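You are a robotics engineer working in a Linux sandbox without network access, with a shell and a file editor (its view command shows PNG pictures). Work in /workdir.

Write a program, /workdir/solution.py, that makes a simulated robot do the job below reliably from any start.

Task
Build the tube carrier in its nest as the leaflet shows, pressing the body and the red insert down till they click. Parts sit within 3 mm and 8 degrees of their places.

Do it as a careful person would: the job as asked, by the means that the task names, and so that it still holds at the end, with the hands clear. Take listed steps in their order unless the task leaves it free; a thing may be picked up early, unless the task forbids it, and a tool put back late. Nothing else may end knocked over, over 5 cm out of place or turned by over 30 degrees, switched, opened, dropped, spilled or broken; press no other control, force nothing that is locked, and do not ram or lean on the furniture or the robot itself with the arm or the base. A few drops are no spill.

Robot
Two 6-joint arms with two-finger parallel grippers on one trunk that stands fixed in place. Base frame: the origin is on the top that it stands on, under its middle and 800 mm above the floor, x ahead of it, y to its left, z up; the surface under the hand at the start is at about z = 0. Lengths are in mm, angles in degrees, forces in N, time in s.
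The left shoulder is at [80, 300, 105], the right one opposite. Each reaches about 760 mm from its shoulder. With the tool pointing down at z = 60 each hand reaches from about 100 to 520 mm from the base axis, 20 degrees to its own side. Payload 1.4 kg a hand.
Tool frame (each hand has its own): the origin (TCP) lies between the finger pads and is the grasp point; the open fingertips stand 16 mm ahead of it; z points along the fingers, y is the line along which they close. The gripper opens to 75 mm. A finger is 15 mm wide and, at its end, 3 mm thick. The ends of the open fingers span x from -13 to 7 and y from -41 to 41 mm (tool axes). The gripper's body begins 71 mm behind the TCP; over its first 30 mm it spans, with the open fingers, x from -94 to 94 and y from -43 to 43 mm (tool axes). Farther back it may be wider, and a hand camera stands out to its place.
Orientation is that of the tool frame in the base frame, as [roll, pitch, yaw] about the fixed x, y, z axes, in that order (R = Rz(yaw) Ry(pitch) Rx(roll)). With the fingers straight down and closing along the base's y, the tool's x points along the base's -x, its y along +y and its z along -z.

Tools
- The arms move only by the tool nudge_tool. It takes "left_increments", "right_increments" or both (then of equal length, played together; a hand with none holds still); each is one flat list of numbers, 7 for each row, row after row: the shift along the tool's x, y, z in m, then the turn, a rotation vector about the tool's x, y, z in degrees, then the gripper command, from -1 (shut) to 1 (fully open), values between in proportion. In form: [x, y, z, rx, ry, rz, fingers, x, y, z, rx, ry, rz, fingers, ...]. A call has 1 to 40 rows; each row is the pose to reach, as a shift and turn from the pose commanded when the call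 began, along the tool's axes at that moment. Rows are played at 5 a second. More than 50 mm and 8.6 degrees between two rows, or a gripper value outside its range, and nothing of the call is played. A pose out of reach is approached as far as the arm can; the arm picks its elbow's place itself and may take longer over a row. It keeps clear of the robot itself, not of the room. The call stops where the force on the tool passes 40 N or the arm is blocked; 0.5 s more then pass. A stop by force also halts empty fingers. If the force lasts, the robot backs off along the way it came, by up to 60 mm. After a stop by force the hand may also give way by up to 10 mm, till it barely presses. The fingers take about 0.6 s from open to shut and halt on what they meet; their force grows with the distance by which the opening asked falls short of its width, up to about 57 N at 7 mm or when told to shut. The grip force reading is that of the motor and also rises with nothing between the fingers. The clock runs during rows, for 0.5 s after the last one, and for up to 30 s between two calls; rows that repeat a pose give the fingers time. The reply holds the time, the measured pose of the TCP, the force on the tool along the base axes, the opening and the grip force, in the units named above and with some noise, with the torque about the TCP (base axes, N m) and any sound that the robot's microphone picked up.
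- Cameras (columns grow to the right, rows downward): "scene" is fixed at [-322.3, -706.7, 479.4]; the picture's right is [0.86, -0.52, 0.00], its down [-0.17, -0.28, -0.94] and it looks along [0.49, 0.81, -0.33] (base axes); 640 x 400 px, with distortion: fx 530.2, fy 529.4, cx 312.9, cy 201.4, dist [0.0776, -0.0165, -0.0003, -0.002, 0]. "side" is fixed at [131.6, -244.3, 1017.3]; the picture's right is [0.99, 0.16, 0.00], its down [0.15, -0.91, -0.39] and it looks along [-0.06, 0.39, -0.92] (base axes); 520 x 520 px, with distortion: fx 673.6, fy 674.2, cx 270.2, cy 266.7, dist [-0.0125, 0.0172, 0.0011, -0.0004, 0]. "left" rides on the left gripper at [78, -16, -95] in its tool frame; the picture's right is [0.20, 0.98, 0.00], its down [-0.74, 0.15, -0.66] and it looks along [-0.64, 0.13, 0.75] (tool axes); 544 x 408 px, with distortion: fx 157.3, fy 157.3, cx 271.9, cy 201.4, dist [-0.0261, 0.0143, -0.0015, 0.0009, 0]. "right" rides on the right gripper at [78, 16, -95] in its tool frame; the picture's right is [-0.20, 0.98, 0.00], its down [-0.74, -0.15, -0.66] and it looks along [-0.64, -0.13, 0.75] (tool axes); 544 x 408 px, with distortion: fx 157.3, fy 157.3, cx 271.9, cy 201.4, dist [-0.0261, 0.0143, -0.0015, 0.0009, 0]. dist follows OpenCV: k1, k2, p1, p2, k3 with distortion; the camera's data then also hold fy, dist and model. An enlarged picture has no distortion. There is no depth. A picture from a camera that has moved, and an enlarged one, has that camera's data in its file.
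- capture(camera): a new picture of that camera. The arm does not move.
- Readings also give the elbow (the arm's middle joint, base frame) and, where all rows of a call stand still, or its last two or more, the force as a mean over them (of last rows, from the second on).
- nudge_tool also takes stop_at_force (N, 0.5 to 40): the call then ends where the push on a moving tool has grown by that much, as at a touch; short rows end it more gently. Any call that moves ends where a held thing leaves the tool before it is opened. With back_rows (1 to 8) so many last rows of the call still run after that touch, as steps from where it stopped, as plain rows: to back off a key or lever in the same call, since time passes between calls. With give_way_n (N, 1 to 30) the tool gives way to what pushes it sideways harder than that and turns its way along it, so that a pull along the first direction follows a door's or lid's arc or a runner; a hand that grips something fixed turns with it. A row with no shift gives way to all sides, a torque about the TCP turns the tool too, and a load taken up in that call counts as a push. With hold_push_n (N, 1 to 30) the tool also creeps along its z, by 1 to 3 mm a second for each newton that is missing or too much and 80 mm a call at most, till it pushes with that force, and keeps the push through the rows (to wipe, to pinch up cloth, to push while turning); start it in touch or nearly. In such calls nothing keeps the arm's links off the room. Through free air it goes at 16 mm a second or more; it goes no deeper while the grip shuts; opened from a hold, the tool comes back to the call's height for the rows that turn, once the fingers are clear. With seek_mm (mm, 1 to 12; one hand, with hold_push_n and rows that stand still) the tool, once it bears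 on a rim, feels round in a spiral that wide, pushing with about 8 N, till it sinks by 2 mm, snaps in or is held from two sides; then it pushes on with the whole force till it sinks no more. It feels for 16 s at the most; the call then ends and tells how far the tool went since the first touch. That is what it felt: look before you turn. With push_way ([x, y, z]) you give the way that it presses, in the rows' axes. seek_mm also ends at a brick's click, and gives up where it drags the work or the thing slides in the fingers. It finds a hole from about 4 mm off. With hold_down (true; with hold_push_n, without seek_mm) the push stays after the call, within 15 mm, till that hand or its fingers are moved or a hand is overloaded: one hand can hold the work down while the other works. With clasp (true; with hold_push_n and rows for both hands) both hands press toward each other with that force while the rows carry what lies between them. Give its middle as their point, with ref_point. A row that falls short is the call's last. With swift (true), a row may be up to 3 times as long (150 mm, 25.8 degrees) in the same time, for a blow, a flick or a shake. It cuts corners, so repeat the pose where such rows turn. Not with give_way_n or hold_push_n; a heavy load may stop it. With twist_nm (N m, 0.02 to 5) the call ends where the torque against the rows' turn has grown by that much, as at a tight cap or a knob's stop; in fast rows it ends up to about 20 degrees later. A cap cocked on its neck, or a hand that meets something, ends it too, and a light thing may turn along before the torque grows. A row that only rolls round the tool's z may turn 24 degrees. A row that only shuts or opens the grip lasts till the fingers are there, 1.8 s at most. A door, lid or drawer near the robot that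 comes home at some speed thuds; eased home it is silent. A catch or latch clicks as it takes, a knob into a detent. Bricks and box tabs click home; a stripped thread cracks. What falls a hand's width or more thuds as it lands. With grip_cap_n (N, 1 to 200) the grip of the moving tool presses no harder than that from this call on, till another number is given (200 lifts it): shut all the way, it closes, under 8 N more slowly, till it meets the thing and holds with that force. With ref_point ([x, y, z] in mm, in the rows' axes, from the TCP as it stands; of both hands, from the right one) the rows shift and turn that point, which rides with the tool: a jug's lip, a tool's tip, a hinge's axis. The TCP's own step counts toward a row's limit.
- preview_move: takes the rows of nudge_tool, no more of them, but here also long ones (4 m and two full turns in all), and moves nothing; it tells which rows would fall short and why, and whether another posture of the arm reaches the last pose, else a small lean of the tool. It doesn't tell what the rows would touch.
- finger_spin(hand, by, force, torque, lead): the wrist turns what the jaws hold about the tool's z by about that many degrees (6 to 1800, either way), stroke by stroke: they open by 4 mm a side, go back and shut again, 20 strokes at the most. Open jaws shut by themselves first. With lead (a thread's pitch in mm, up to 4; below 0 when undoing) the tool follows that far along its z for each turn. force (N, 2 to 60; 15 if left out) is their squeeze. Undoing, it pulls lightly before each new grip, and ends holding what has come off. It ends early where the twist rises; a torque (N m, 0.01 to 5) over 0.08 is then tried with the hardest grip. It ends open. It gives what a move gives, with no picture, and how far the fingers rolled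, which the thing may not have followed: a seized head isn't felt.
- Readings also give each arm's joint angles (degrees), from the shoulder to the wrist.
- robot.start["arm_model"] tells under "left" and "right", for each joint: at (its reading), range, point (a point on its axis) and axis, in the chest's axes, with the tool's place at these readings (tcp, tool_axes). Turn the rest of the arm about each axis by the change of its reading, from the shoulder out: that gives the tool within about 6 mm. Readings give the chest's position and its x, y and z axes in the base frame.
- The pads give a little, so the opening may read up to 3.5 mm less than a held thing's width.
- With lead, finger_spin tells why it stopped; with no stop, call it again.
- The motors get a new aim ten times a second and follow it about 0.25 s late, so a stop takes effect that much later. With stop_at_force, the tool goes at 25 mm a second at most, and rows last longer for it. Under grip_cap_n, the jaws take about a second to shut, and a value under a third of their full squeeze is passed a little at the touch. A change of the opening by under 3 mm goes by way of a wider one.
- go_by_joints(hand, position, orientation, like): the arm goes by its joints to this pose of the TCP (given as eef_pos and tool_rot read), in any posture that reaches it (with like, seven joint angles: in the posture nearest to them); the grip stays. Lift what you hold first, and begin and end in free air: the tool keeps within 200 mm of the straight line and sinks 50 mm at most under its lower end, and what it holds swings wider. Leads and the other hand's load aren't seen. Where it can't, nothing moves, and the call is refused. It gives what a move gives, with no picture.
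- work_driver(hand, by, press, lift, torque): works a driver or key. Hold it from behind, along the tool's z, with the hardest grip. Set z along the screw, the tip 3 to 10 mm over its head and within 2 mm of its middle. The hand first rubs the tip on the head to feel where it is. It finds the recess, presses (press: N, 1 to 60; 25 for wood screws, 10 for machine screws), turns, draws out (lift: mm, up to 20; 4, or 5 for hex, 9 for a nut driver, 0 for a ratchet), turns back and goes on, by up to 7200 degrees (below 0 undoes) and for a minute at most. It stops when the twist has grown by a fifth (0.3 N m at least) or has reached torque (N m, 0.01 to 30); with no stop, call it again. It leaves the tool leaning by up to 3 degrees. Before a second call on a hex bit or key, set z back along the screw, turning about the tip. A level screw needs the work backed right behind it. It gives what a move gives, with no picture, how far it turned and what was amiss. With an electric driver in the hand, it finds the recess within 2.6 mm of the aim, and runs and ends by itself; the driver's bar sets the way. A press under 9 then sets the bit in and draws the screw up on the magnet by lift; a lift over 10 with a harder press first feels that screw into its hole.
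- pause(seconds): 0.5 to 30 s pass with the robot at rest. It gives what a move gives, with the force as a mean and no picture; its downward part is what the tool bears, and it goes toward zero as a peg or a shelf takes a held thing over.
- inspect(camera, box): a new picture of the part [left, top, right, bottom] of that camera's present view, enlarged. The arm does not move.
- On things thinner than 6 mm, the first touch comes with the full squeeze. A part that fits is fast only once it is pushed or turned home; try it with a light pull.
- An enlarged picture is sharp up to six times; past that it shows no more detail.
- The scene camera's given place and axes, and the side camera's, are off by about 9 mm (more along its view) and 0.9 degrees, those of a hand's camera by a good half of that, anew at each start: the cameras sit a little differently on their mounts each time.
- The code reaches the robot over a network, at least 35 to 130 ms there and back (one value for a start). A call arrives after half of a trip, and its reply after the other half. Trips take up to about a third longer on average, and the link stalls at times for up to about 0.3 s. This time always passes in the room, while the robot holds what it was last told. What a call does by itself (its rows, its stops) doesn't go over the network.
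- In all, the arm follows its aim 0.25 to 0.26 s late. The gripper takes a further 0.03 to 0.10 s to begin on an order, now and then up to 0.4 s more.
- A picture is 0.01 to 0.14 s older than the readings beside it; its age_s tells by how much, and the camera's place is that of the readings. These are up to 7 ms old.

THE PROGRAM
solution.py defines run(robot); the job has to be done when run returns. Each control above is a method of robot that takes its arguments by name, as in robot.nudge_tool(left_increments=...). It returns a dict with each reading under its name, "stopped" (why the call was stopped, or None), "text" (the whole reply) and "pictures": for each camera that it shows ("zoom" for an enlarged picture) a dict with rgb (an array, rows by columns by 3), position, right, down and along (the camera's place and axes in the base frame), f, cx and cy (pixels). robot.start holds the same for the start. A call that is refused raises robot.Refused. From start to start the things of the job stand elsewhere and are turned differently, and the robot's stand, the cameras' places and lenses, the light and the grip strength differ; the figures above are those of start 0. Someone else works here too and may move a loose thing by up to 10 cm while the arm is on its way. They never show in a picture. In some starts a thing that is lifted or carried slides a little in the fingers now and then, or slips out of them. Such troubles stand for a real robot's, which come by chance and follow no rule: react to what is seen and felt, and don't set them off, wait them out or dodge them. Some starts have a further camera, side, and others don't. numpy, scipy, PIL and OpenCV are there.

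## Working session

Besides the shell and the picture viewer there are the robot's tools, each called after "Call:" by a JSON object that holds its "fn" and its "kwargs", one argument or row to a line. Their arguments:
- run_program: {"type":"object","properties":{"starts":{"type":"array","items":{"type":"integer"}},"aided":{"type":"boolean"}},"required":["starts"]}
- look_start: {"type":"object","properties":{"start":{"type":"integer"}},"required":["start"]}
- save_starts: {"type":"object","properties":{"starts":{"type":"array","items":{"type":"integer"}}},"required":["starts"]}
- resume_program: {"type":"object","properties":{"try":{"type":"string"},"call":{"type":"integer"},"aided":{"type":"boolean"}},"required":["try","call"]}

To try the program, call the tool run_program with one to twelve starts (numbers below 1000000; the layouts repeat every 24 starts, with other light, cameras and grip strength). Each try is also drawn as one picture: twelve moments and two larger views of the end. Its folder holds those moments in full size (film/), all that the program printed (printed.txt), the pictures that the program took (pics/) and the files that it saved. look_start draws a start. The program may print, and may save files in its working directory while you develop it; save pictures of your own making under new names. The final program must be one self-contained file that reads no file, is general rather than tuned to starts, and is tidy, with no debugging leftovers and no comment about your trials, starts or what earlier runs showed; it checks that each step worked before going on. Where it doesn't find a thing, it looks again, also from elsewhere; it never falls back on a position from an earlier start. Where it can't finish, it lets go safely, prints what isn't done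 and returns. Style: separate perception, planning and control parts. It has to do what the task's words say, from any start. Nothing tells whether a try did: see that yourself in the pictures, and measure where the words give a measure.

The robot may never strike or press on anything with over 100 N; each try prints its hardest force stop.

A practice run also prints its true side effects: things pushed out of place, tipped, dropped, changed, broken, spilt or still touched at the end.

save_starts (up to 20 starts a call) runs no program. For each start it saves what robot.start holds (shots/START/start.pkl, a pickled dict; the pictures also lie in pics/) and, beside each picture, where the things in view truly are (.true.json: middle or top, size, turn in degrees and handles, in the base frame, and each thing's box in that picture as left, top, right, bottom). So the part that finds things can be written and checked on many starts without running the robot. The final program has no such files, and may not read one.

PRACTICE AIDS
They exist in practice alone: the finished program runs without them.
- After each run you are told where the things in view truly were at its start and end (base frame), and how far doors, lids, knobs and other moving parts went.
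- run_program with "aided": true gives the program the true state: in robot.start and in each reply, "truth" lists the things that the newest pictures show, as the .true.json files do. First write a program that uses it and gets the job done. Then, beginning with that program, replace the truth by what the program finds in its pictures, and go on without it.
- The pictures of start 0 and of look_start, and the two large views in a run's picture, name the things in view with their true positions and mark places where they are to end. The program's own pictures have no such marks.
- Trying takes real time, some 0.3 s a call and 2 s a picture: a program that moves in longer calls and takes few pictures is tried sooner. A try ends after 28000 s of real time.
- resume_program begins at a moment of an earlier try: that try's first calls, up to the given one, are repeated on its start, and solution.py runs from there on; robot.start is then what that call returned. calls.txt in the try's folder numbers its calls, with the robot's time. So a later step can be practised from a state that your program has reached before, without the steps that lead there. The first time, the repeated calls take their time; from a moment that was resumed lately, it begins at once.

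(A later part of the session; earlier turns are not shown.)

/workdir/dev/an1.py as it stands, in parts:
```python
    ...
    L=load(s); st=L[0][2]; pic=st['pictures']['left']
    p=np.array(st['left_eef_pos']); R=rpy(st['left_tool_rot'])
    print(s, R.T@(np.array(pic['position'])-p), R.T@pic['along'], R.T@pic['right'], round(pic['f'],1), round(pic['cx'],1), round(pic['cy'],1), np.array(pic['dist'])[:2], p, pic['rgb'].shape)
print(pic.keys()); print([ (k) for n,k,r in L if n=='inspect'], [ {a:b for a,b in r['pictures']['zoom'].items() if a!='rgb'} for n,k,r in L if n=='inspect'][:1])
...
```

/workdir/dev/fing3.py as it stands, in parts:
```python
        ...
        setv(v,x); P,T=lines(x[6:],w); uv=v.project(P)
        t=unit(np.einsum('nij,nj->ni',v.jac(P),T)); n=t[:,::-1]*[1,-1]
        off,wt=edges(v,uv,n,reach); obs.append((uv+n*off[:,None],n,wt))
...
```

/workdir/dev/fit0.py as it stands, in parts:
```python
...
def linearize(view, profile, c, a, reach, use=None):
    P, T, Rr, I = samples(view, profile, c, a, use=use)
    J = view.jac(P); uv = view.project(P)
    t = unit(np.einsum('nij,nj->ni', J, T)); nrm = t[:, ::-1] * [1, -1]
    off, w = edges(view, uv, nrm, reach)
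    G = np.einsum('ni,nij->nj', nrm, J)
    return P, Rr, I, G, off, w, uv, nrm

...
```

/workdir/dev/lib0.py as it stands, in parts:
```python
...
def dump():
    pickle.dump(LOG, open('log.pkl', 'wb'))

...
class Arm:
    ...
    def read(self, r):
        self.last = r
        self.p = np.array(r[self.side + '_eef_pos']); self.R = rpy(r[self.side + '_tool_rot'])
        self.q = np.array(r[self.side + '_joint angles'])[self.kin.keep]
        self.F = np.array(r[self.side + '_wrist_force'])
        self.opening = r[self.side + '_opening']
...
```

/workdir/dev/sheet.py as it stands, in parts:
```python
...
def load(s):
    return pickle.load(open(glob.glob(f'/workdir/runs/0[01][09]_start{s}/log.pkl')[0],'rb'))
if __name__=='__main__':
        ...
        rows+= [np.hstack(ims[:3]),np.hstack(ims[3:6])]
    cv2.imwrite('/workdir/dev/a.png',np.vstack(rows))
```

```bash
mkdir -p /workdir/src; cd /workdir; cat > src/a_base.py <<'EOF'
"""Builds the tube carrier in its nest: foot, brass ring, blue capsule, body, red insert.

The arm's readings are only good to some millimetres and degrees, so every fine move is steered by the hand
camera: the outlines of the fingers and of the turned parts are fitted to enlarged pictures, and the hand is
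moved by the difference that it sees. Lengths are in mm, angles in degrees, forces in N.
"""
from dataclasses import dataclass, replace

import cv2
import numpy as np
from scipy.ndimage import gaussian_filter1d, maximum_filter
from scipy.spatial.transform import Rotation


# ======================================================================================================
# Geometry
# ======================================================================================================

X, Y, Z = np.eye(3)


def unit(v):
    return v / np.maximum(np.linalg.norm(v, axis=-1, keepdims=True), 1e-12)


def turn(axis, angle):
    return Rotation.from_rotvec(np.asarray(axis, float) * angle, degrees=True).as_matrix()


def rotation_vector(matrix):
    return Rotation.from_matrix(matrix).as_rotvec(degrees=True)


def angle_between(a, b):
    return float(np.degrees(np.arccos(np.clip(unit(a) @ unit(b), -1, 1))))


def lean(start, end):
    """The shortest rotation that takes one direction to another."""
    return turn(unit(np.cross(start, end)), angle_between(start, end))


def wrap(angle):
    return (angle + 180) % 360 - 180


def polar(radius, azimuth, z=0.0):
    return np.array([radius * np.cos(np.radians(azimuth)), radius * np.sin(np.radians(azimuth)), z])


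class Pose:
    """A place p and axes R (as columns)."""

    def __init__(self, p=(0, 0, 0), R=None):
        self.p = np.array(p, float)
        self.R = np.eye(3) if R is None else Rotation.from_matrix(R).as_matrix()

    @property
    def axis(self):
        return self.R[:, 2]

    def __matmul__(self, other):
        return Pose(self.outer(other.p), self.R @ other.R)

    def inverse(self):
        return Pose(-self.p @ self.R, self.R.T)

    def outer(self, points):
        return np.asarray(points, float) @ self.R.T + self.p

    def inner(self, points):
        return (np.asarray(points, float) - self.p) @ self.R

    def shifted(self, shift):
        return Pose(self.p + shift, self.R)

    def toward(self, other, share):
        twist = rotation_vector(other.R @ self.R.T)
        return Pose(self.p + share * (other.p - self.p), turn(twist, share) @ self.R)

    def gap(self, other):
        """Distance and angle to another pose."""
        return np.linalg.norm(other.p - self.p), np.linalg.norm(rotation_vector(other.R @ self.R.T))


class Failure(Exception):
    """A step that cannot be completed."""


EOF
cat > src/b_shapes.py <<'EOF'
# ======================================================================================================
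# Shapes of the parts and of the fingers
# ======================================================================================================

class Turned:
    """A solid of revolution. Its section is a list of (radius, height over its underside), anticlockwise."""

    def __init__(self, section):
        self.section = np.array(section, float)
        self.radius, self.height = self.section.max(axis=0)

    def contains(self, points):
        r, z = np.hypot(points[..., 0], points[..., 1]), points[..., 2]
        inside = np.zeros(r.shape, bool)
        for (r0, z0), (r1, z1) in zip(self.section, np.roll(self.section, -1, axis=0)):
            if z0 != z1:
                inside ^= ((z0 > z) != (z1 > z)) & (r < r0 + (z - z0) * (r1 - r0) / (z1 - z0) - 1e-3)
        return inside

    def edges(self, eye):
        """Points and tangents of its rims, and of its flanks' silhouettes as seen from the eye."""
        points, tangents = [], []
        eye_radius, eye_azimuth = np.hypot(eye[0], eye[1]), np.degrees(np.arctan2(eye[1], eye[0]))
        for (r, z), (r_next, z_next) in zip(self.section, np.roll(self.section, -1, axis=0)):
            if r == 0:
                continue
            angles = np.linspace(0, 2 * np.pi, int(30 + 4 * r), endpoint=False)
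            radial = np.column_stack([np.cos(angles), np.sin(angles), 0 * angles])
            points.append(r * radial + z * Z)
            tangents.append(np.cross(Z, radial))
            if r_next == r < eye_radius and z_next > z + 3:
                heights = np.arange(z + 0.5, z_next - 0.4, 0.8)[:, None]
                for side in (-1, 1):
                    points.append(polar(r, eye_azimuth + side * np.degrees(np.arccos(r / eye_radius))) + heights * Z)
                    tangents.append(np.tile(Z, (len(heights), 1)))
        return np.concatenate(points), np.concatenate(tangents)


class Fingers:
    """Both fingers in the tool frame, at a given opening."""
    TIP = 16.0
    STROKES = (((7, 3.3, 13), (7, 7.04, -8), 20), ((7, 11.03, -20), (7, 16.04, -32), 10),
               ((6.7, 1.3, 15.7), (6.7, 2.0, 15.7), 4), ((5, 0.16, 15.5), (-3, 0.16, 15.5), 8),
               ((-5.47, 0.16, 14), (-17.9, 0.16, 0), 16))

    def __init__(self, opening):
        self.half = opening / 2

    def contains(self, points):
        x, depth, back = points[..., 0], np.abs(points[..., 1]) - self.half, self.TIP - points[..., 2]
        thickness = 3.3 + np.maximum(0.18 * back, 0.42 * back - 6)
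        return (back > -0.4) & (depth > -0.2) & (depth < thickness) & (x < 7.5) & (x > -4.5 - back)

    def edges(self, eye):
        points, tangents = [], []
        for side in (-1, 1):
            for start, end, count in self.STROKES:
                stroke = (np.linspace(start, end, count) + self.half * Y) * (1, side, 1)
                points.append(stroke)
                tangents.append(np.tile(unit(stroke[-1] - stroke[0]), (count, 1)))
        return np.concatenate(points), np.concatenate(tangents)


SHAPES = {
    'nest': Turned([(19.9, 0), (26.2, 0), (26.2, 5.6), (19.9, 5.6)]),
    'foot': Turned([(0, 0), (18.5, 0), (18.5, 5.2), (16.5, 5.2), (16.5, 9.4), (18.5, 9.4), (18.5, 11.8), (16.5, 11.8),
                    (16.5, 14.8), (18.5, 14.8), (18.5, 17), (13.4, 17), (13.4, 7.2), (0, 7.2)]),
    'ring': Turned([(7.6, 0), (11.2, 0), (12, 0.8), (12, 11.2), (11.2, 12), (7.6, 12), (6.8, 11.2), (6.8, 0.8)]),
    'capsule': Turned([(0, 0), (5.1, 0), (6, 0.9), (6, 11.1), (5.1, 12), (0, 12)]),
    'body': Turned([(0, 0), (16.5, 0), (16.5, 27.5), (15, 29), (11, 29), (11, 6.5), (0, 6.5)]),
    'insert': Turned([(7, 0), (8.4, 0), (9.4, 1), (9.4, 20), (13.5, 20), (13.5, 27.4), (12.9, 28), (10.5, 28), (7, 23)]),
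}


EOF
cat > src/c_fit.py <<'EOF'
# ======================================================================================================
# Perception: fitting outlines to pictures
# ======================================================================================================

class View:
    """A picture without distortion, and the pose of its camera (axes: right, down, along)."""

    def __init__(self, picture, pose):
        self.pose = pose
        self.focal = picture['f']
        self.centre = np.array([picture['cx'], picture['cy']])
        rgb = picture['rgb']
        if picture.get('dist') is not None:
            rgb = cv2.undistort(rgb, camera_matrix(picture), np.array(picture['dist'], float))
        self.rgb = rgb.astype(np.float32)
        self.size = np.array(rgb.shape[1::-1])

    def project(self, points):
        local = self.pose.inner(points)
        return local[..., :2] / np.maximum(local[..., 2:], 1) * self.focal + self.centre

    def slopes(self, points):
        """How each point's pixel moves with the point (n x 2 x 3)."""
        local = self.pose.inner(points)
        rows = self.pose.R.T
        return self.focal * (rows[:2] - (local[:, :2] / local[:, 2:])[:, :, None] * rows[2]) / local[:, 2, None, None]

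    def normals(self, points, tangents):
        return unit(np.einsum('nij,nj->ni', self.slopes(points), tangents))[:, ::-1] * (1, -1)

    def shows(self, pixels, margin=3):
        return np.all((pixels > margin) & (pixels < self.size - 1 - margin), axis=-1)

    def colours(self, pixels):
        pixels = pixels.astype(np.float32)
        return cv2.remap(self.rgb, pixels[..., 0], pixels[..., 1], cv2.INTER_LINEAR, borderMode=cv2.BORDER_REPLICATE)


def camera_matrix(picture):
    return np.array([[picture['f'], 0, picture['cx']], [0, picture.get('fy', picture['f']), picture['cy']], [0, 0, 1]])


@dataclass
class Solid:
    """A shape at a pose. The slack is how far it may be from there, along its own axes (mm) and in lean (degrees)."""
    shape: object
    pose: Pose
    slack: tuple = (10, 10, 10)
    lean_slack: float = 5.0
    support: float = 0.0

    def outline(self, view, others=()):
        """Points and tangents of the edges that neither itself nor the other solids hide."""
        points, tangents = self.shape.edges(self.pose.inner(view.pose.p))
        points, tangents = self.pose.outer(points), tangents @ self.pose.R.T
        if isinstance(self.shape, Turned):
            steps = np.r_[np.geomspace(0.4, 8, 14), np.arange(9.5, 110, 1.5)]
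            rays = points[:, None] + unit(view.pose.p - points)[:, None] * steps[:, None]
            for solid in (self, *others):
                seen = ~solid.shape.contains(solid.pose.inner(rays)).any(axis=1)
                points, tangents, rays = points[seen], tangents[seen], rays[seen]
        return points, tangents


def edge_field(rgb, blur, faint=0.012):
    """Edge directions as doubled-angle vectors, of length near 1 at clear edges and near 0 elsewhere."""
    smooth = cv2.GaussianBlur(np.log(rgb + 20), (0, 0), blur)
    gx, gy = cv2.Sobel(smooth, cv2.CV_32F, 1, 0) / 8, cv2.Sobel(smooth, cv2.CV_32F, 0, 1) / 8
    xx, yy, xy = (gx * gx).sum(axis=2), (gy * gy).sum(axis=2), (gx * gy).sum(axis=2)
    strength = xx + yy + faint ** 2
    return (xx - yy) / strength, 2 * xy / strength


def match_outline(field, pixels, normals, span):
    """How well an outline agrees with the edge field, for all shifts of up to span pixels."""
    size = 2 * span + 1
    cos2, sin2 = (np.pad(part, size) for part in field)
    corners = np.round(pixels).astype(int) + size - span
    score = np.zeros((size, size), np.float32)
    for (u, v), (nx, ny) in zip(corners, normals):
        if 0 <= u <= cos2.shape[1] - size and 0 <= v <= cos2.shape[0] - size:
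            score += cos2[v:v + size, u:u + size] * (nx * nx - ny * ny) + sin2[v:v + size, u:u + size] * (2 * nx * ny)
    return score / max(len(pixels), 1)


def search(view, solids, across, along, others=()):
    """Moves the solids together to where their outline fits best, within so many mm across and along the view."""
    outlines = [solid.outline(view, [s for s in (*solids, *others) if s is not solid]) for solid in solids]
    points, tangents = (np.concatenate(part) for part in zip(*outlines))
    if len(points) < 20:
        return solids
    keep = slice(None, None, 1 + len(points) // 300)
    points, tangents = points[keep], tangents[keep]
    field = edge_field(cv2.pyrDown(view.rgb), 0.8, 0.024)
    middle = points.mean(axis=0)
    ray, depth = unit(middle - view.pose.p), view.pose.inner(middle)[2]
    span = int(np.ceil(across * view.focal / depth / 2))
    best, best_shift = -np.inf, None
    for offset in np.linspace(-along, along, 1 + 2 * int(np.ceil(along / depth / 0.025))):
        moved = points + offset * ray
        score = match_outline(field, view.project(moved) / 2, view.normals(moved, tangents), span)
        row, column = np.unravel_index(score.argmax(), score.shape)
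        if score.max() > best:
            step = 2 * view.pose.inner(middle + offset * ray)[2] / view.focal
            best, best_shift = score.max(), offset * ray + view.pose.R @ (column - span, row - span, 0) * step
    return [replace(solid, pose=solid.pose.shifted(best_shift)) for solid in solids]


def find_edges(view, pixels, normals, reach):
    """For each pixel: the offset along its normal to the likeliest edge near it, and how clear that edge is (0..1)."""
    steps = np.arange(-reach - 3, reach + 3.01, 0.5)
    across = pixels[:, None] + steps[:, None] * normals[:, None]
    along = normals[:, None, ::-1] * (1, -1)
    profile = sum(view.colours(across + side * along) for side in (-1.5, 0, 1.5)) / 3
    slope = 2 * np.linalg.norm(gaussian_filter1d(profile, 1.4, axis=1, order=1), axis=2)
    before, here, after = slope[:, :-2], slope[:, 1:-1], slope[:, 2:]
    peak = (here > before) & (here >= after)
    offset = steps[1:-1] + np.where(peak, 0.25 * (after - before) / np.maximum(2 * here - after - before, 1e-6), 0)
    clarity = here ** 2 / (here ** 2 + 25)
    merit = np.where(peak, clarity * np.exp(-2 * (offset / reach) ** 2), 0)
    pick = np.arange(len(pixels)), merit.argmax(axis=1)
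    return offset[pick], np.where((merit[pick] > 0.05) & view.shows(pixels), clarity[pick], 0)


def skew(v):
    return np.cross(np.eye(3), v)


def refine(view, solids, others=(), reaches=(6, 5, 4, 3, 3, 2, 2, 2)):
    """Fits the solids' poses to the edges in the picture. Each is tied by its slack to the one before it, and the
    first to where it is now. Their support is the share of their visible outline that lies on an edge."""
    fitted = [replace(solid) for solid in solids]
    ties = [solids[0].pose] + [a.pose.inverse() @ b.pose for a, b in zip(solids, solids[1:])]
    outlines = []
    for round_, reach in enumerate(reaches):
        if round_ % 4 == 0:
            outlines = [solid.outline(view, [s for s in (*fitted, *others) if s is not solid]) for solid in fitted]
            outlines = [(s.pose.inner(points), tangents @ s.pose.R) for s, (points, tangents) in zip(fitted, outlines)]
        rows, misses = [], []
        for i, (solid, (points, tangents)) in enumerate(zip(fitted, outlines)):
            own = slice(6 * i, 6 * i + 6)
            if len(points):
                points = solid.pose.outer(points)
                normals = view.normals(points, tangents @ solid.pose.R.T)
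                offsets, clarity = find_edges(view, view.project(points), normals, reach)
                pull = np.einsum('ni,nij->nj', normals, view.slopes(points))
                weight = np.sqrt(clarity) / (1 + (offsets / (0.3 * reach)) ** 2)
                row = np.zeros((len(points), 6 * len(solids)))
                row[:, own] = np.hstack([pull, np.radians(np.cross(points - solid.pose.p, pull))])
                rows.append(row * weight[:, None])
                misses.append(offsets * weight)
                solid.support = float(np.mean(clarity * (np.abs(offsets) < 1)))
            home = fitted[i - 1].pose @ ties[i] if i else ties[0]
            row = np.zeros((6, 6 * len(solids)))
            row[:, own] = np.eye(6)
            if i:
                row[:, 6 * i - 6:6 * i] = -np.eye(6)
                row[:3, 6 * i - 3:6 * i] = np.radians(skew(home.p - fitted[i - 1].pose.p))
            scale = np.kron(np.eye(2), home.R.T) / np.r_[solid.slack, [solid.lean_slack] * 3][:, None]
            rows.append(scale @ row)
            misses.append(scale @ np.r_[home.p - solid.pose.p, rotation_vector(home.R @ solid.pose.R.T)])
        step = np.linalg.lstsq(np.vstack(rows), np.concatenate(misses), rcond=None)[0].reshape(-1, 6)
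        for solid, move in zip(fitted, step):
            solid.pose = Pose(solid.pose.p + move[:3], turn(move[3:], 1) @ solid.pose.R)
    return fitted


EOF
cat > dev/lib.py <<'EOF'
import glob, pickle, sys, time
for _f in sorted(glob.glob('/workdir/src/*.py')):
    exec(compile(open(_f).read(), _f, 'exec'))
np.set_printoptions(precision=2, suppress=True, linewidth=200)
def load(s):
    return pickle.load(open(glob.glob(f'/workdir/runs/0[01][09]_start{s}/log.pkl')[0],'rb'))
def reading(r, side='left'):
    return Pose(r[side+'_eef_pos'], Rotation.from_euler('xyz', r[side+'_tool_rot'], degrees=True).as_matrix())
def given(pic):
    return Pose(pic['position'], np.array([pic['right'], pic['down'], pic['along']]).T)
def draw(view, solids, others=(), size=400, gamma=.8):
    pts=[]; 
    for s in solids:
        P,T=s.outline(view,[o for o in (*solids,*others) if o is not s])
        if len(P)==0: continue
        uv=view.project(P); off,cl=find_edges(view,uv,view.normals(P,T),2); pts.append((uv,off,cl))
    uv,off,cl=(np.concatenate(x) for x in zip(*pts))
    lo=uv.min(0); hi=uv.max(0); mid=(lo+hi)/2; half=(hi-lo).max()/2*1.15+4; k=size/2/half
    M=np.array([[k,0,size/2-k*mid[0]],[0,k,size/2-k*mid[1]]])
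    im=cv2.warpAffine((255*(view.rgb[:,:,::-1]/255)**gamma).astype('uint8'),M,(size,size),flags=cv2.INTER_CUBIC)
    for p,o,w in zip(uv,off,cl):
        q=M@np.r_[p,1]
        cv2.circle(im,(int(q[0]*16),int(q[1]*16)),14,(0,255,0) if w>.3 and abs(o)<1 else (0,255,255),-1,cv2.LINE_AA,4)
    return im
def label(im,t):
    cv2.putText(im,t,(3,14),0,.45,(0,0,0),3); cv2.putText(im,t,(3,14),0,.45,(255,255,255),1); return im
def sheet(ims,n,path='/workdir/dev/a.png'):
    ims=list(ims)+[np.zeros_like(ims[0])]*(-len(ims)%n)
    cv2.imwrite(path,np.vstack([np.hstack(ims[i:i+n]) for i in range(0,len(ims),n)]))
EOF
cat > dev/an2.py <<'EOF'
exec(open('/workdir/dev/lib.py').read())
ims=[]; mounts={}
for s in range(24):
    L=load(s); st=L[0][2]
    nominal=reading(st).inverse()@given(st['pictures']['left'])
    res=[]
    for n,k,r in L:
        if n=='capture':
            pic=r['pictures']['left']; v=View(pic,nominal)
            # upsample
            v.rgb=cv2.resize(v.rgb,None,fx=2,fy=2,interpolation=cv2.INTER_CUBIC); v.focal*=2; v.centre=v.centre*2+.5; v.size=v.size*2
            f=Solid(Fingers(75),Pose(),(10,10,10),.3)
            f=refine(v,search(v,[f],16,16),reaches=(4,3,3,2,2,2))[0]
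            res.append(np.r_[(f.pose.inverse()@nominal).p,f.pose.p,rotation_vector(f.pose.R),f.support])
    res=np.array(res); m=np.median(res,0)
    mounts[s]=Pose(m[3:6],turn(m[6:9],1)).inverse()@nominal
    print(s,m,res.std(0)[3:6])
    ims.append(label(draw(v,[f],size=260),str(s)))
pickle.dump({s:(m.p,m.R) for s,m in mounts.items()},open('/workdir/dev/mounts.pkl','wb'))
sheet(ims,6)
EOF
time python dev/an2.py
```

```text
0 [  80.85  -14.9  -100.16   -3.19   -1.19    6.31    0.01    0.07    0.05    0.98] [0.02 0.02 0.03]
1 [ 76.97 -18.56 -93.97   0.66   2.8    0.01  -0.03   0.28  -0.07   0.95] [0.06 0.04 0.12]
2 [ 74.67 -14.48 -91.01   2.65  -0.77  -2.96  -0.03  -0.23   0.     0.95] [0.01 0.03 0.06]
3 [  83.94  -24.94 -101.05   -5.46    8.59    7.08    0.12   -0.09   -0.08    0.94] [0.01 0.01 0.03]
4 [ 86.66 -15.92 -93.81  -9.46  -1.1   -0.39   0.24  -0.19  -0.23   0.98] [0.04 0.02 0.09]
5 [ 75.59 -13.72 -94.54   2.55  -2.22   0.44  -0.14  -0.15   0.22   0.96] [0.01 0.02 0.05]
6 [ 69.56 -15.29 -94.57   8.23  -0.87   1.64   0.57  -0.16  -0.44   0.99] [0.13 0.07 0.14]
7 [ 84.36 -13.58 -98.58  -7.17  -3.55   4.71   0.62  -0.05  -0.26   0.99] [0.02 0.01 0.06]
8 [ 72.89 -17.56 -89.1    4.3    0.71  -5.49   0.07  -0.27  -0.1    0.95] [0.03 0.06 0.13]
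9 [ 77.19 -14.99 -97.39  -0.11  -0.5    3.1   -0.06  -0.12  -0.02   0.96] [0.03 0.03 0.06]
10 [ 74.09 -17.79 -91.43   3.78   1.74  -2.6    0.35  -0.21  -0.15   0.99] [0.02 0.02 0.09]
11 [ 74.77 -15.59 -99.1    2.25  -0.05   5.09  -0.11  -0.11   0.03   0.98] [0.01 0.01 0.03]
12 [ 81.24 -17.76 -97.82  -3.72   2.41   3.51  -0.14  -0.18   0.11   0.96] [0.03 0.01 0.06]
13 [ 81.01 -22.45 -87.35  -2.99   5.22  -6.97   0.3   -0.15  -0.11   0.96] [1.11 0.92 1.66]
14 [ 76.25 -15.38 -95.83   1.55  -1.44   1.52   0.09  -0.25  -0.03   0.98] [0.01 0.02 0.04]
15 [ 75.69 -21.06 -94.12   1.79   4.68   0.16   0.04  -0.02   0.02   0.95] [0.02 0.04 0.1 ]
16 [ 78.37 -14.9  -94.24  -1.54  -1.05  -0.24   0.03  -0.28   0.1    0.98] [0.02 0.02 0.05]
17 [ 77.33 -15.04 -92.97   0.09  -0.45  -1.46  -0.21  -0.22   0.22   0.92] [0.01 0.03 0.14]
18 [ 81.91 -15.13 -96.92  -3.91  -0.93   2.92   0.17  -0.2   -0.08   0.92] [0.03 0.03 0.12]
19 [ 82.2  -11.86 -94.27  -4.6   -4.23  -0.07   0.06  -0.08  -0.04   0.96] [0.03 0.02 0.14]
20 [  83.54   -8.82 -104.72   -5.79   -7.7     9.9     0.06   -0.38   -0.13    0.98] [0.03 0.04 0.11]
21 [ 72.23 -14.34 -97.31   4.74  -1.88   3.14   0.28  -0.06  -0.12   0.97] [0.01 0.02 0.06]
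22 [ 81.81 -16.32 -95.56  -3.75   0.44   1.15   0.16  -0.26  -0.22   0.96] [0.06 0.06 0.12]
23 [ 75.17 -13.56 -82.39   2.71  -3.34 -11.99   0.26  -0.17  -0.17   0.91] [0.02 0.05 0.13]<string>:20: RuntimeWarning: invalid value encountered in power
<string>:20: RuntimeWarning: invalid value encountered in cast

real	0m19.627s
user	0m18.731s
sys	0m1.756s
```

```bash
cd /workdir; cat > dev/an3.py <<'EOF'
exec(open('/workdir/dev/lib.py').read())
mounts={s:Pose(*m) for s,m in pickle.load(open('dev/mounts.pkl','rb')).items()}
ims=[]; out=[]
for s in range(24):
    L=load(s); st=L[0][2]
    T={t['name'].split()[-1]:np.array(t['centre'],float) for t in st['truth']}
    for n,k,r in L:
        if n=='nudge_tool': hand=reading(r); q=r['left_joint angles']
        if n=='inspect':
            pic=r['pictures']['zoom']; v=View(pic,hand@mounts[s]); vg=View(pic,given(pic))
            name=min(SHAPES.keys()-{'nest'},key=lambda m:np.linalg.norm(vg.project(T[m])-[272,205]))
            f=Solid(SHAPES[name],Pose(np.r_[T[name][:2],0]),(20,20,20),5)
            f=refine(v,search(v,[f],30,20))
            f=refine(v,search(v,f,4,8))[0]
            e=f.pose.p-np.r_[T[name][:2],0]; tl=np.degrees(f.pose.axis@hand.R)[:2]-np.degrees(Z@hand.R)[:2]
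            dp=(hand.inverse()@given(pic)).p
            print(s,name.ljust(8),'q0 %4.0f r %3.0f'%(q[0],np.hypot(*(hand.p[:2]-[60,300]))),'err(tool)',e@hand.R,'tilt(tool)',tl,'sup %.2f'%f.support, dp)
            ims.append(label(draw(v,[f],size=160),f'{s} {name} {f.support:.2f}'))
sheet(ims,11)
EOF
time python dev/an3.py
```

```text
0 insert   q0    0 r 195 err(tool) [2.91 0.93 0.12] tilt(tool) [-0.62 -0.09] sup 0.87 [ 77.23 -15.86 -94.3 ]
0 foot     q0   45 r 195 err(tool) [ 0.53 -1.42 -1.58] tilt(tool) [4.3  2.54] sup 0.70 [ 77.67 -15.31 -94.21]
0 body     q0   85 r 195 err(tool) [-0.04 -0.38 -2.37] tilt(tool) [ 0.54 -0.04] sup 0.84 [ 77.86 -15.49 -94.19]
0 ring     q0   70 r 319 err(tool) [ 0.   -0.75 -2.85] tilt(tool) [-0.44  0.88] sup 0.65 [ 77.84 -15.29 -94.05]
1 ring     q0   -0 r 195 err(tool) [9.26 2.16 6.26] tilt(tool) [-4.7  -0.75] sup 0.73 [ 77.1  -16.06 -93.97]
1 foot     q0   45 r 195 err(tool) [12.39 12.43  0.98] tilt(tool) [2.45 2.63] sup 0.61 [ 77.35 -15.65 -94.21]
1 capsule  q0   85 r 193 err(tool) [20.95 17.36  3.59] tilt(tool) [-6.69 -0.14] sup 0.63 [ 77.66 -15.46 -94.13]
1 insert   q0   70 r 318 err(tool) [16.58 37.62 19.57] tilt(tool) [ 1.25 -0.27] sup 0.20 [ 77.76 -15.91 -94.2 ]
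2 foot     q0  -45 r 194 err(tool) [ 1.41  4.66 -3.76] tilt(tool) [ 0.85 -0.4 ] sup 0.72 [ 77.43 -15.96 -93.78]
2 insert   q0  -45 r 194 err(tool) [-0.28  4.06  0.36] tilt(tool) [ 0.47 -0.51] sup 0.86 [ 77.29 -16.38 -93.68]
2 ring     q0   45 r 195 err(tool) [-0.29 -5.04 -3.52] tilt(tool) [0.24 0.45] sup 0.80 [ 78.08 -15.57 -94.21]
2 body     q0   45 r 195 err(tool) [-0.21 -4.89 -1.63] tilt(tool) [0.42 0.89] sup 0.89 [ 78.08 -15.57 -94.21]
3 ring     q0   45 r 195 err(tool) [ -7.91 -22.35  -4.12] tilt(tool) [2.53 3.26] sup 0.82 [ 78.76 -16.97 -93.9 ]
3 body     q0   45 r 195 err(tool) [ -5.63 -20.32  -1.76] tilt(tool) [-1.34  0.59] sup 0.71 [ 78.76 -16.97 -93.9 ]
3 foot     q0   70 r 321 err(tool) [-13.84 -24.66   3.29] tilt(tool) [1.07 0.1 ] sup 0.52 [ 78.09 -17.04 -94.02]
4 insert   q0  -44 r 195 err(tool) [ 4.95 -7.85 -3.96] tilt(tool) [-1.48  1.21] sup 0.95 [ 78.4  -16.57 -94.2 ]
4 body     q0   -0 r 195 err(tool) [ 4.97 -4.91 -2.04] tilt(tool) [-2.04  1.6 ] sup 0.92 [ 78.16 -17.39 -93.87]
4 capsule  q0   45 r 195 err(tool) [ 8.22 -2.91 -3.08] tilt(tool) [-2.67  1.19] sup 0.72 [ 77.32 -16.95 -94.04]
4 foot     q0   70 r 318 err(tool) [ 9.12 -0.11 -2.77] tilt(tool) [-1.07  2.23] sup 0.81 [ 77.47 -16.48 -93.81]
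5 foot     q0  -45 r 195 err(tool) [ 0.72  5.58 -4.37] tilt(tool) [1.03 0.59] sup 0.77 [ 78.13 -15.67 -93.76]
5 ring     q0   -0 r 195 err(tool) [ 4.41 -4.31 -2.65] tilt(tool) [0.51 1.01] sup 0.72 [ 78.18 -15.85 -93.87]
5 capsule  q0   -0 r 195 err(tool) [ 4.54 -3.3  -1.75] tilt(tool) [0.49 0.71] sup 0.78 [ 78.18 -15.85 -93.87]
5 body     q0   -0 r 195 err(tool) [1.92 0.53 0.55] tilt(tool) [0.26 0.76] sup 0.81 [ 78.18 -15.85 -93.87]
5 insert   q0   70 r 320 err(tool) [-6.65 -6.41 -1.17] tilt(tool) [1.53 1.71] sup 0.89 [ 78.3  -16.76 -93.97]
6 body     q0   -0 r 195 err(tool) [-0.92  4.01  2.61] tilt(tool) [-0.13 -1.96] sup 0.91 [ 78.07 -15.76 -93.04]
6 insert   q0   45 r 195 err(tool) [-0.87  1.34 -0.78] tilt(tool) [ 0.59 -1.04] sup 0.94 [ 78.4  -15.79 -93.05]
6 foot     q0   85 r 196 err(tool) [-5.32 -0.83 -4.5 ] tilt(tool) [1.12 0.42] sup 0.87 [ 79.16 -15.23 -93.  ]
7 foot     q0   -0 r 195 err(tool) [-11.47  -7.27   0.6 ] tilt(tool) [0.48 1.09] sup 0.50 [ 77.54 -16.23 -93.9 ]
7 insert   q0   -0 r 195 err(tool) [-9.97 -0.89  0.78] tilt(tool) [ 0.58 -0.07] sup 0.87 [ 77.64 -16.12 -94.  ]
7 body     q0   85 r 195 err(tool) [ 12.07 -11.12   0.7 ] tilt(tool) [1.07 0.67] sup 0.91 [ 77.57 -15.8  -94.19]
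8 ring     q0  -45 r 195 err(tool) [9.1  8.39 6.03] tilt(tool) [-1.88 -4.32] sup 0.69 [ 78.24 -16.36 -94.26]
8 foot     q0    0 r 194 err(tool) [5.57 8.68 2.62] tilt(tool) [-1.58 -1.15] sup 0.53 [ 77.86 -16.79 -94.08]
8 insert   q0   45 r 194 err(tool) [ 4.34 10.59  3.78] tilt(tool) [-1.5  -1.67] sup 0.87 [ 77.51 -16.34 -93.87]
8 capsule  q0   70 r 318 err(tool) [ 1.78  8.57 -0.24] tilt(tool) [-1.14 -1.91] sup 0.75 [ 77.56 -15.96 -94.36]
8 body     q0   70 r 318 err(tool) [ 2.4  11.08 -8.78] tilt(tool) [-0.82 -1.49] sup 0.84 [ 77.56 -15.96 -94.46]
9 body     q0  -45 r 194 err(tool) [ 8.42 -1.38 -0.41] tilt(tool) [-2.23 -1.13] sup 0.86 [ 77.43 -16.24 -94.  ]
9 foot     q0    0 r 195 err(tool) [ 4.91  0.09 -0.17] tilt(tool) [3.05 2.53] sup 0.61 [ 77.33 -15.43 -93.76]
9 ring     q0   45 r 194 err(tool) [ 8.6   3.99 -3.09] tilt(tool) [-1.94  0.58] sup 0.84 [ 78.08 -15.52 -94.15]
9 insert   q0   45 r 194 err(tool) [ 8.05  5.01 -4.33] tilt(tool) [-1.43  0.57] sup 0.86 [ 78.08 -15.52 -94.15]
9 capsule  q0   70 r 320 err(tool) [ 7.15  7.09 -2.35] tilt(tool) [-1.48  1.15] sup 0.70 [ 78.11 -15.67 -93.85]
10 foot     q0   -0 r 195 err(tool) [12.66  0.85 -7.02] tilt(tool) [1.3  0.11] sup 0.46 [ 78.11 -15.8  -93.81]
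10 capsule  q0   45 r 194 err(tool) [ 5.75 -1.42  0.16] tilt(tool) [-3.11  1.38] sup 0.76 [ 78.37 -16.   -94.02]
10 body     q0   45 r 194 err(tool) [ 5.34  1.99 -2.71] tilt(tool) [0.24 0.42] sup 0.81 [ 78.37 -16.   -94.02]
10 insert   q0   70 r 319 err(tool) [ 8.2   1.34 -8.85] tilt(tool) [-0.62  2.46] sup 0.92 [ 78.48 -16.15 -94.3 ]
11 ring     q0   -0 r 195 err(tool) [5.42 2.2  4.05] tilt(tool) [ 0.18 -1.21] sup 0.76 [ 77.13 -15.43 -93.68]
11 insert   q0   -0 r 195 err(tool) [2.26 3.28 1.52] tilt(tool) [ 0.35 -1.23] sup 0.88 [ 77.13 -15.43 -93.68]
11 foot     q0   45 r 196 err(tool) [0.64 2.34 0.15] tilt(tool) [-1.11 -1.01] sup 0.56 [ 78.19 -15.3  -93.95]
11 capsule  q0   45 r 196 err(tool) [-2.55  0.93  2.  ] tilt(tool) [-0.83 -1.82] sup 0.74 [ 78.19 -15.3  -93.95]
11 body     q0   70 r 319 err(tool) [-4.69 -0.53 -3.81] tilt(tool) [ 1.14 -0.1 ] sup 0.83 [ 78.06 -15.55 -94.16]
12 foot     q0  -44 r 195 err(tool) [ 3.3  -9.3  -4.85] tilt(tool) [0.96 0.97] sup 0.82 [ 77.41 -15.5  -93.95]
12 body     q0   -0 r 196 err(tool) [ 3.87 -4.15  0.81] tilt(tool) [-2.08  1.34] sup 0.85 [ 78.1  -15.86 -93.97]
12 ring     q0   44 r 195 err(tool) [ 5.99 -4.21 -5.85] tilt(tool) [-1.8   1.59] sup 0.84 [ 78.63 -15.81 -93.96]
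12 insert   q0   44 r 195 err(tool) [ 7.31 -3.92 -2.81] tilt(tool) [-1.78  1.64] sup 0.84 [ 78.63 -15.81 -93.96]
12 capsule  q0   70 r 320 err(tool) [10.73  1.37  1.11] tilt(tool) [-1.72  2.11] sup 0.77 [ 78.65 -16.08 -94.11]
13 foot     q0   -0 r 195 err(tool) [0.9  7.4  1.41] tilt(tool) [-0.6  -1.73] sup 0.70 [ 78.31 -16.76 -93.88]
13 insert   q0   45 r 195 err(tool) [-0.34  7.06  2.46] tilt(tool) [-0.25 -1.21] sup 0.87 [ 77.44 -17.24 -94.  ]
13 ring     q0   85 r 194 err(tool) [ 1.05  6.45 -2.38] tilt(tool) [ 0.31 -0.79] sup 0.84 [ 77.03 -16.42 -94.03]
13 capsule  q0   85 r 194 err(tool) [-0.27  6.04  1.19] tilt(tool) [-0.85 -2.29] sup 0.67 [ 77.03 -16.42 -94.03]
14 body     q0   -0 r 195 err(tool) [1.92 4.17 1.26] tilt(tool) [-0.08 -0.76] sup 0.88 [ 78.46 -16.69 -93.98]
14 insert   q0   -0 r 195 err(tool) [5.79 4.13 2.02] tilt(tool) [-0.06 -0.72] sup 0.88 [ 78.46 -16.69 -93.98]
14 foot     q0   45 r 196 err(tool) [ 2.36  4.29 -3.4 ] tilt(tool) [0.59 0.4 ] sup 0.81 [ 78.32 -16.6  -93.79]
14 ring     q0   45 r 196 err(tool) [ 4.53 -0.44 -0.75] tilt(tool) [ 0.08 -0.44] sup 0.81 [ 78.32 -16.6  -93.79]
15 foot     q0    0 r 196 err(tool) [13.22  2.65 -0.22] tilt(tool) [-2.39 -0.65] sup 0.81 [ 77.09 -16.47 -94.14]
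15 ring     q0    0 r 196 err(tool) [ 9.09 10.09 -2.39] tilt(tool) [-0.26 -4.3 ] sup 0.61 [ 77.09 -16.47 -94.14]
15 capsule  q0    0 r 196 err(tool) [17.56  1.05  3.87] tilt(tool) [-2.56 -1.72] sup 0.66 [ 77.09 -16.47 -94.14]
15 insert   q0    0 r 196 err(tool) [16.45  2.85  2.44] tilt(tool) [-2.77 -0.7 ] sup 0.87 [ 77.09 -16.47 -94.14]
15 body     q0   70 r 316 err(tool) [-1.61 16.79 -5.55] tilt(tool) [-1.97 -0.01] sup 0.87 [ 77.55 -15.66 -94.06]
16 foot     q0  -45 r 195 err(tool) [-8.43  1.44  0.96] tilt(tool) [ 2.99 -3.55] sup 0.65 [ 77.72 -16.44 -94.24]
16 body     q0  -45 r 195 err(tool) [-9.96 -0.61 -1.97] tilt(tool) [2.09 1.26] sup 0.91 [ 77.72 -16.44 -94.24]
16 capsule  q0   -0 r 193 err(tool) [-3.5  -6.45 -2.64] tilt(tool) [1.21 1.42] sup 0.77 [ 77.23 -15.59 -93.87]
16 insert   q0   -0 r 193 err(tool) [-3.68 -6.49 -3.13] tilt(tool) [1.63 1.84] sup 0.88 [ 77.13 -15.8  -93.87]
17 foot     q0   45 r 196 err(tool) [-5.15 -1.4  -1.74] tilt(tool) [ 1.77 -0.2 ] sup 0.79 [ 78.24 -15.62 -94.22]
17 capsule  q0   45 r 196 err(tool) [-5.12 -3.65 -0.2 ] tilt(tool) [ 1.14 -0.98] sup 0.87 [ 78.24 -15.62 -94.22]
17 body     q0   45 r 196 err(tool) [-6.04 -1.67  1.87] tilt(tool) [ 0.88 -0.38] sup 0.89 [ 78.24 -15.62 -94.22]
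17 insert   q0   70 r 320 err(tool) [-9.72 -3.04 -1.94] tilt(tool) [ 2.31 -0.61] sup 0.91 [ 78.31 -15.98 -94.35]
18 foot     q0   -0 r 196 err(tool) [13.59  3.27 -2.41] tilt(tool) [3.02 1.58] sup 0.71 [ 78.64 -15.52 -93.91]
18 body     q0   -0 r 196 err(tool) [-0.23  1.09  2.7 ] tilt(tool) [2.96 1.41] sup 0.85 [ 78.64 -15.52 -93.91]
18 insert   q0   84 r 196 err(tool) [-17.37 -10.9   -1.08] tilt(tool) [1.88 2.12] sup 0.87 [ 78.51 -16.45 -94.05]
18 capsule  q0   70 r 319 err(tool) [-30.77 -11.77   3.3 ] tilt(tool) [3.39 3.31] sup 0.66 [ 78.51 -16.78 -93.85]
19 foot     q0  -45 r 194 err(tool) [ 5.33  3.32 -1.99] tilt(tool) [-0.72 -0.23] sup 0.78 [ 77.44 -16.42 -94.47]
19 capsule  q0   -0 r 194 err(tool) [4.78 0.37 2.94] tilt(tool) [-1.24 -0.63] sup 0.76 [ 77.52 -15.79 -94.24]
19 body     q0   -0 r 194 err(tool) [3.47 2.14 1.16] tilt(tool) [-1.07 -0.52] sup 0.89 [ 77.52 -15.79 -94.24]
19 ring     q0   45 r 195 err(tool) [ 2.79  3.51 -0.39] tilt(tool) [-0.94 -0.57] sup 0.85 [ 77.57 -15.51 -94.31]
19 insert   q0   70 r 317 err(tool) [ 1.62  4.88 -1.6 ] tilt(tool) [-0.71 -0.61] sup 0.86 [ 77.84 -15.7  -94.26]
20 foot     q0   -0 r 195 err(tool) [ 0.49 -0.59 -3.53] tilt(tool) [-0.24  0.94] sup 0.66 [ 78.19 -16.26 -94.38]
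20 ring     q0   45 r 195 err(tool) [-0.91 -6.34 -2.64] tilt(tool) [-0.12  1.28] sup 0.75 [ 77.56 -16.96 -93.95]
20 body     q0   45 r 195 err(tool) [-1.02 -5.6  -1.18] tilt(tool) [0.65 1.35] sup 0.92 [ 77.56 -16.96 -93.95]
21 insert   q0  -44 r 195 err(tool) [-5.73 -4.43 -0.78] tilt(tool) [-0.58 -0.67] sup 0.88 [ 77.57 -16.43 -94.26]
21 capsule  q0   -0 r 194 err(tool) [-0.46 -3.16  2.82] tilt(tool) [-2.69 -0.7 ] sup 0.74 [ 77.43 -16.36 -94.  ]
21 foot     q0   45 r 194 err(tool) [-4.12  2.15 -5.55] tilt(tool) [-0.22  1.01] sup 0.75 [ 77.48 -15.6  -94.28]
21 ring     q0   70 r 319 err(tool) [11.86 -3.5  -2.27] tilt(tool) [-0.15  1.47] sup 0.80 [ 77.66 -15.85 -93.74]
21 body     q0   70 r 319 err(tool) [15.43 -7.72 -1.41] tilt(tool) [0.02 1.3 ] sup 0.72 [ 77.66 -15.85 -93.74]
22 ring     q0  -45 r 195 err(tool) [-4.38 -2.64 -1.54] tilt(tool) [0.93 1.13] sup 0.79 [ 78.14 -15.44 -94.15]
22 body     q0   -0 r 194 err(tool) [-1.53 -6.51 -1.87] tilt(tool) [0.51 1.66] sup 0.77 [ 78.21 -15.76 -94.  ]
22 insert   q0   -0 r 194 err(tool) [-0.99 -7.24 -0.94] tilt(tool) [0.79 1.81] sup 0.93 [ 78.21 -15.66 -93.9 ]
22 foot     q0   44 r 195 err(tool) [-1.88 -9.52 -8.68] tilt(tool) [1.   2.77] sup 0.75 [ 78.51 -16.11 -93.98]
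22 capsule  q0   85 r 196 err(tool) [ -4.76 -13.75   0.47] tilt(tool) [0.1  1.77] sup 0.69 [ 78.64 -16.07 -94.2 ]
23 foot     q0   45 r 194 err(tool) [ 3.33 -0.93 -1.21] tilt(tool) [-2.05 -1.38] sup 0.51 [ 77.51 -16.63 -93.96]
23 ring     q0   45 r 194 err(tool) [ 2.29 -1.52 -2.5 ] tilt(tool) [-0.72  0.41] sup 0.74 [ 77.51 -16.63 -93.96]
23 body     q0   45 r 194 err(tool) [ 3.27 -1.86 -1.58] tilt(tool) [-0.66  0.89] sup 0.67 [ 77.51 -16.63 -93.96]
23 insert   q0   45 r 194 err(tool) [ 2.41 -1.87 -0.9 ] tilt(tool) [-0.14  1.21] sup 0.86 [ 77.51 -16.63 -93.96]
real	1m7.047s
user	0m51.904s
sys	0m1.188s
```

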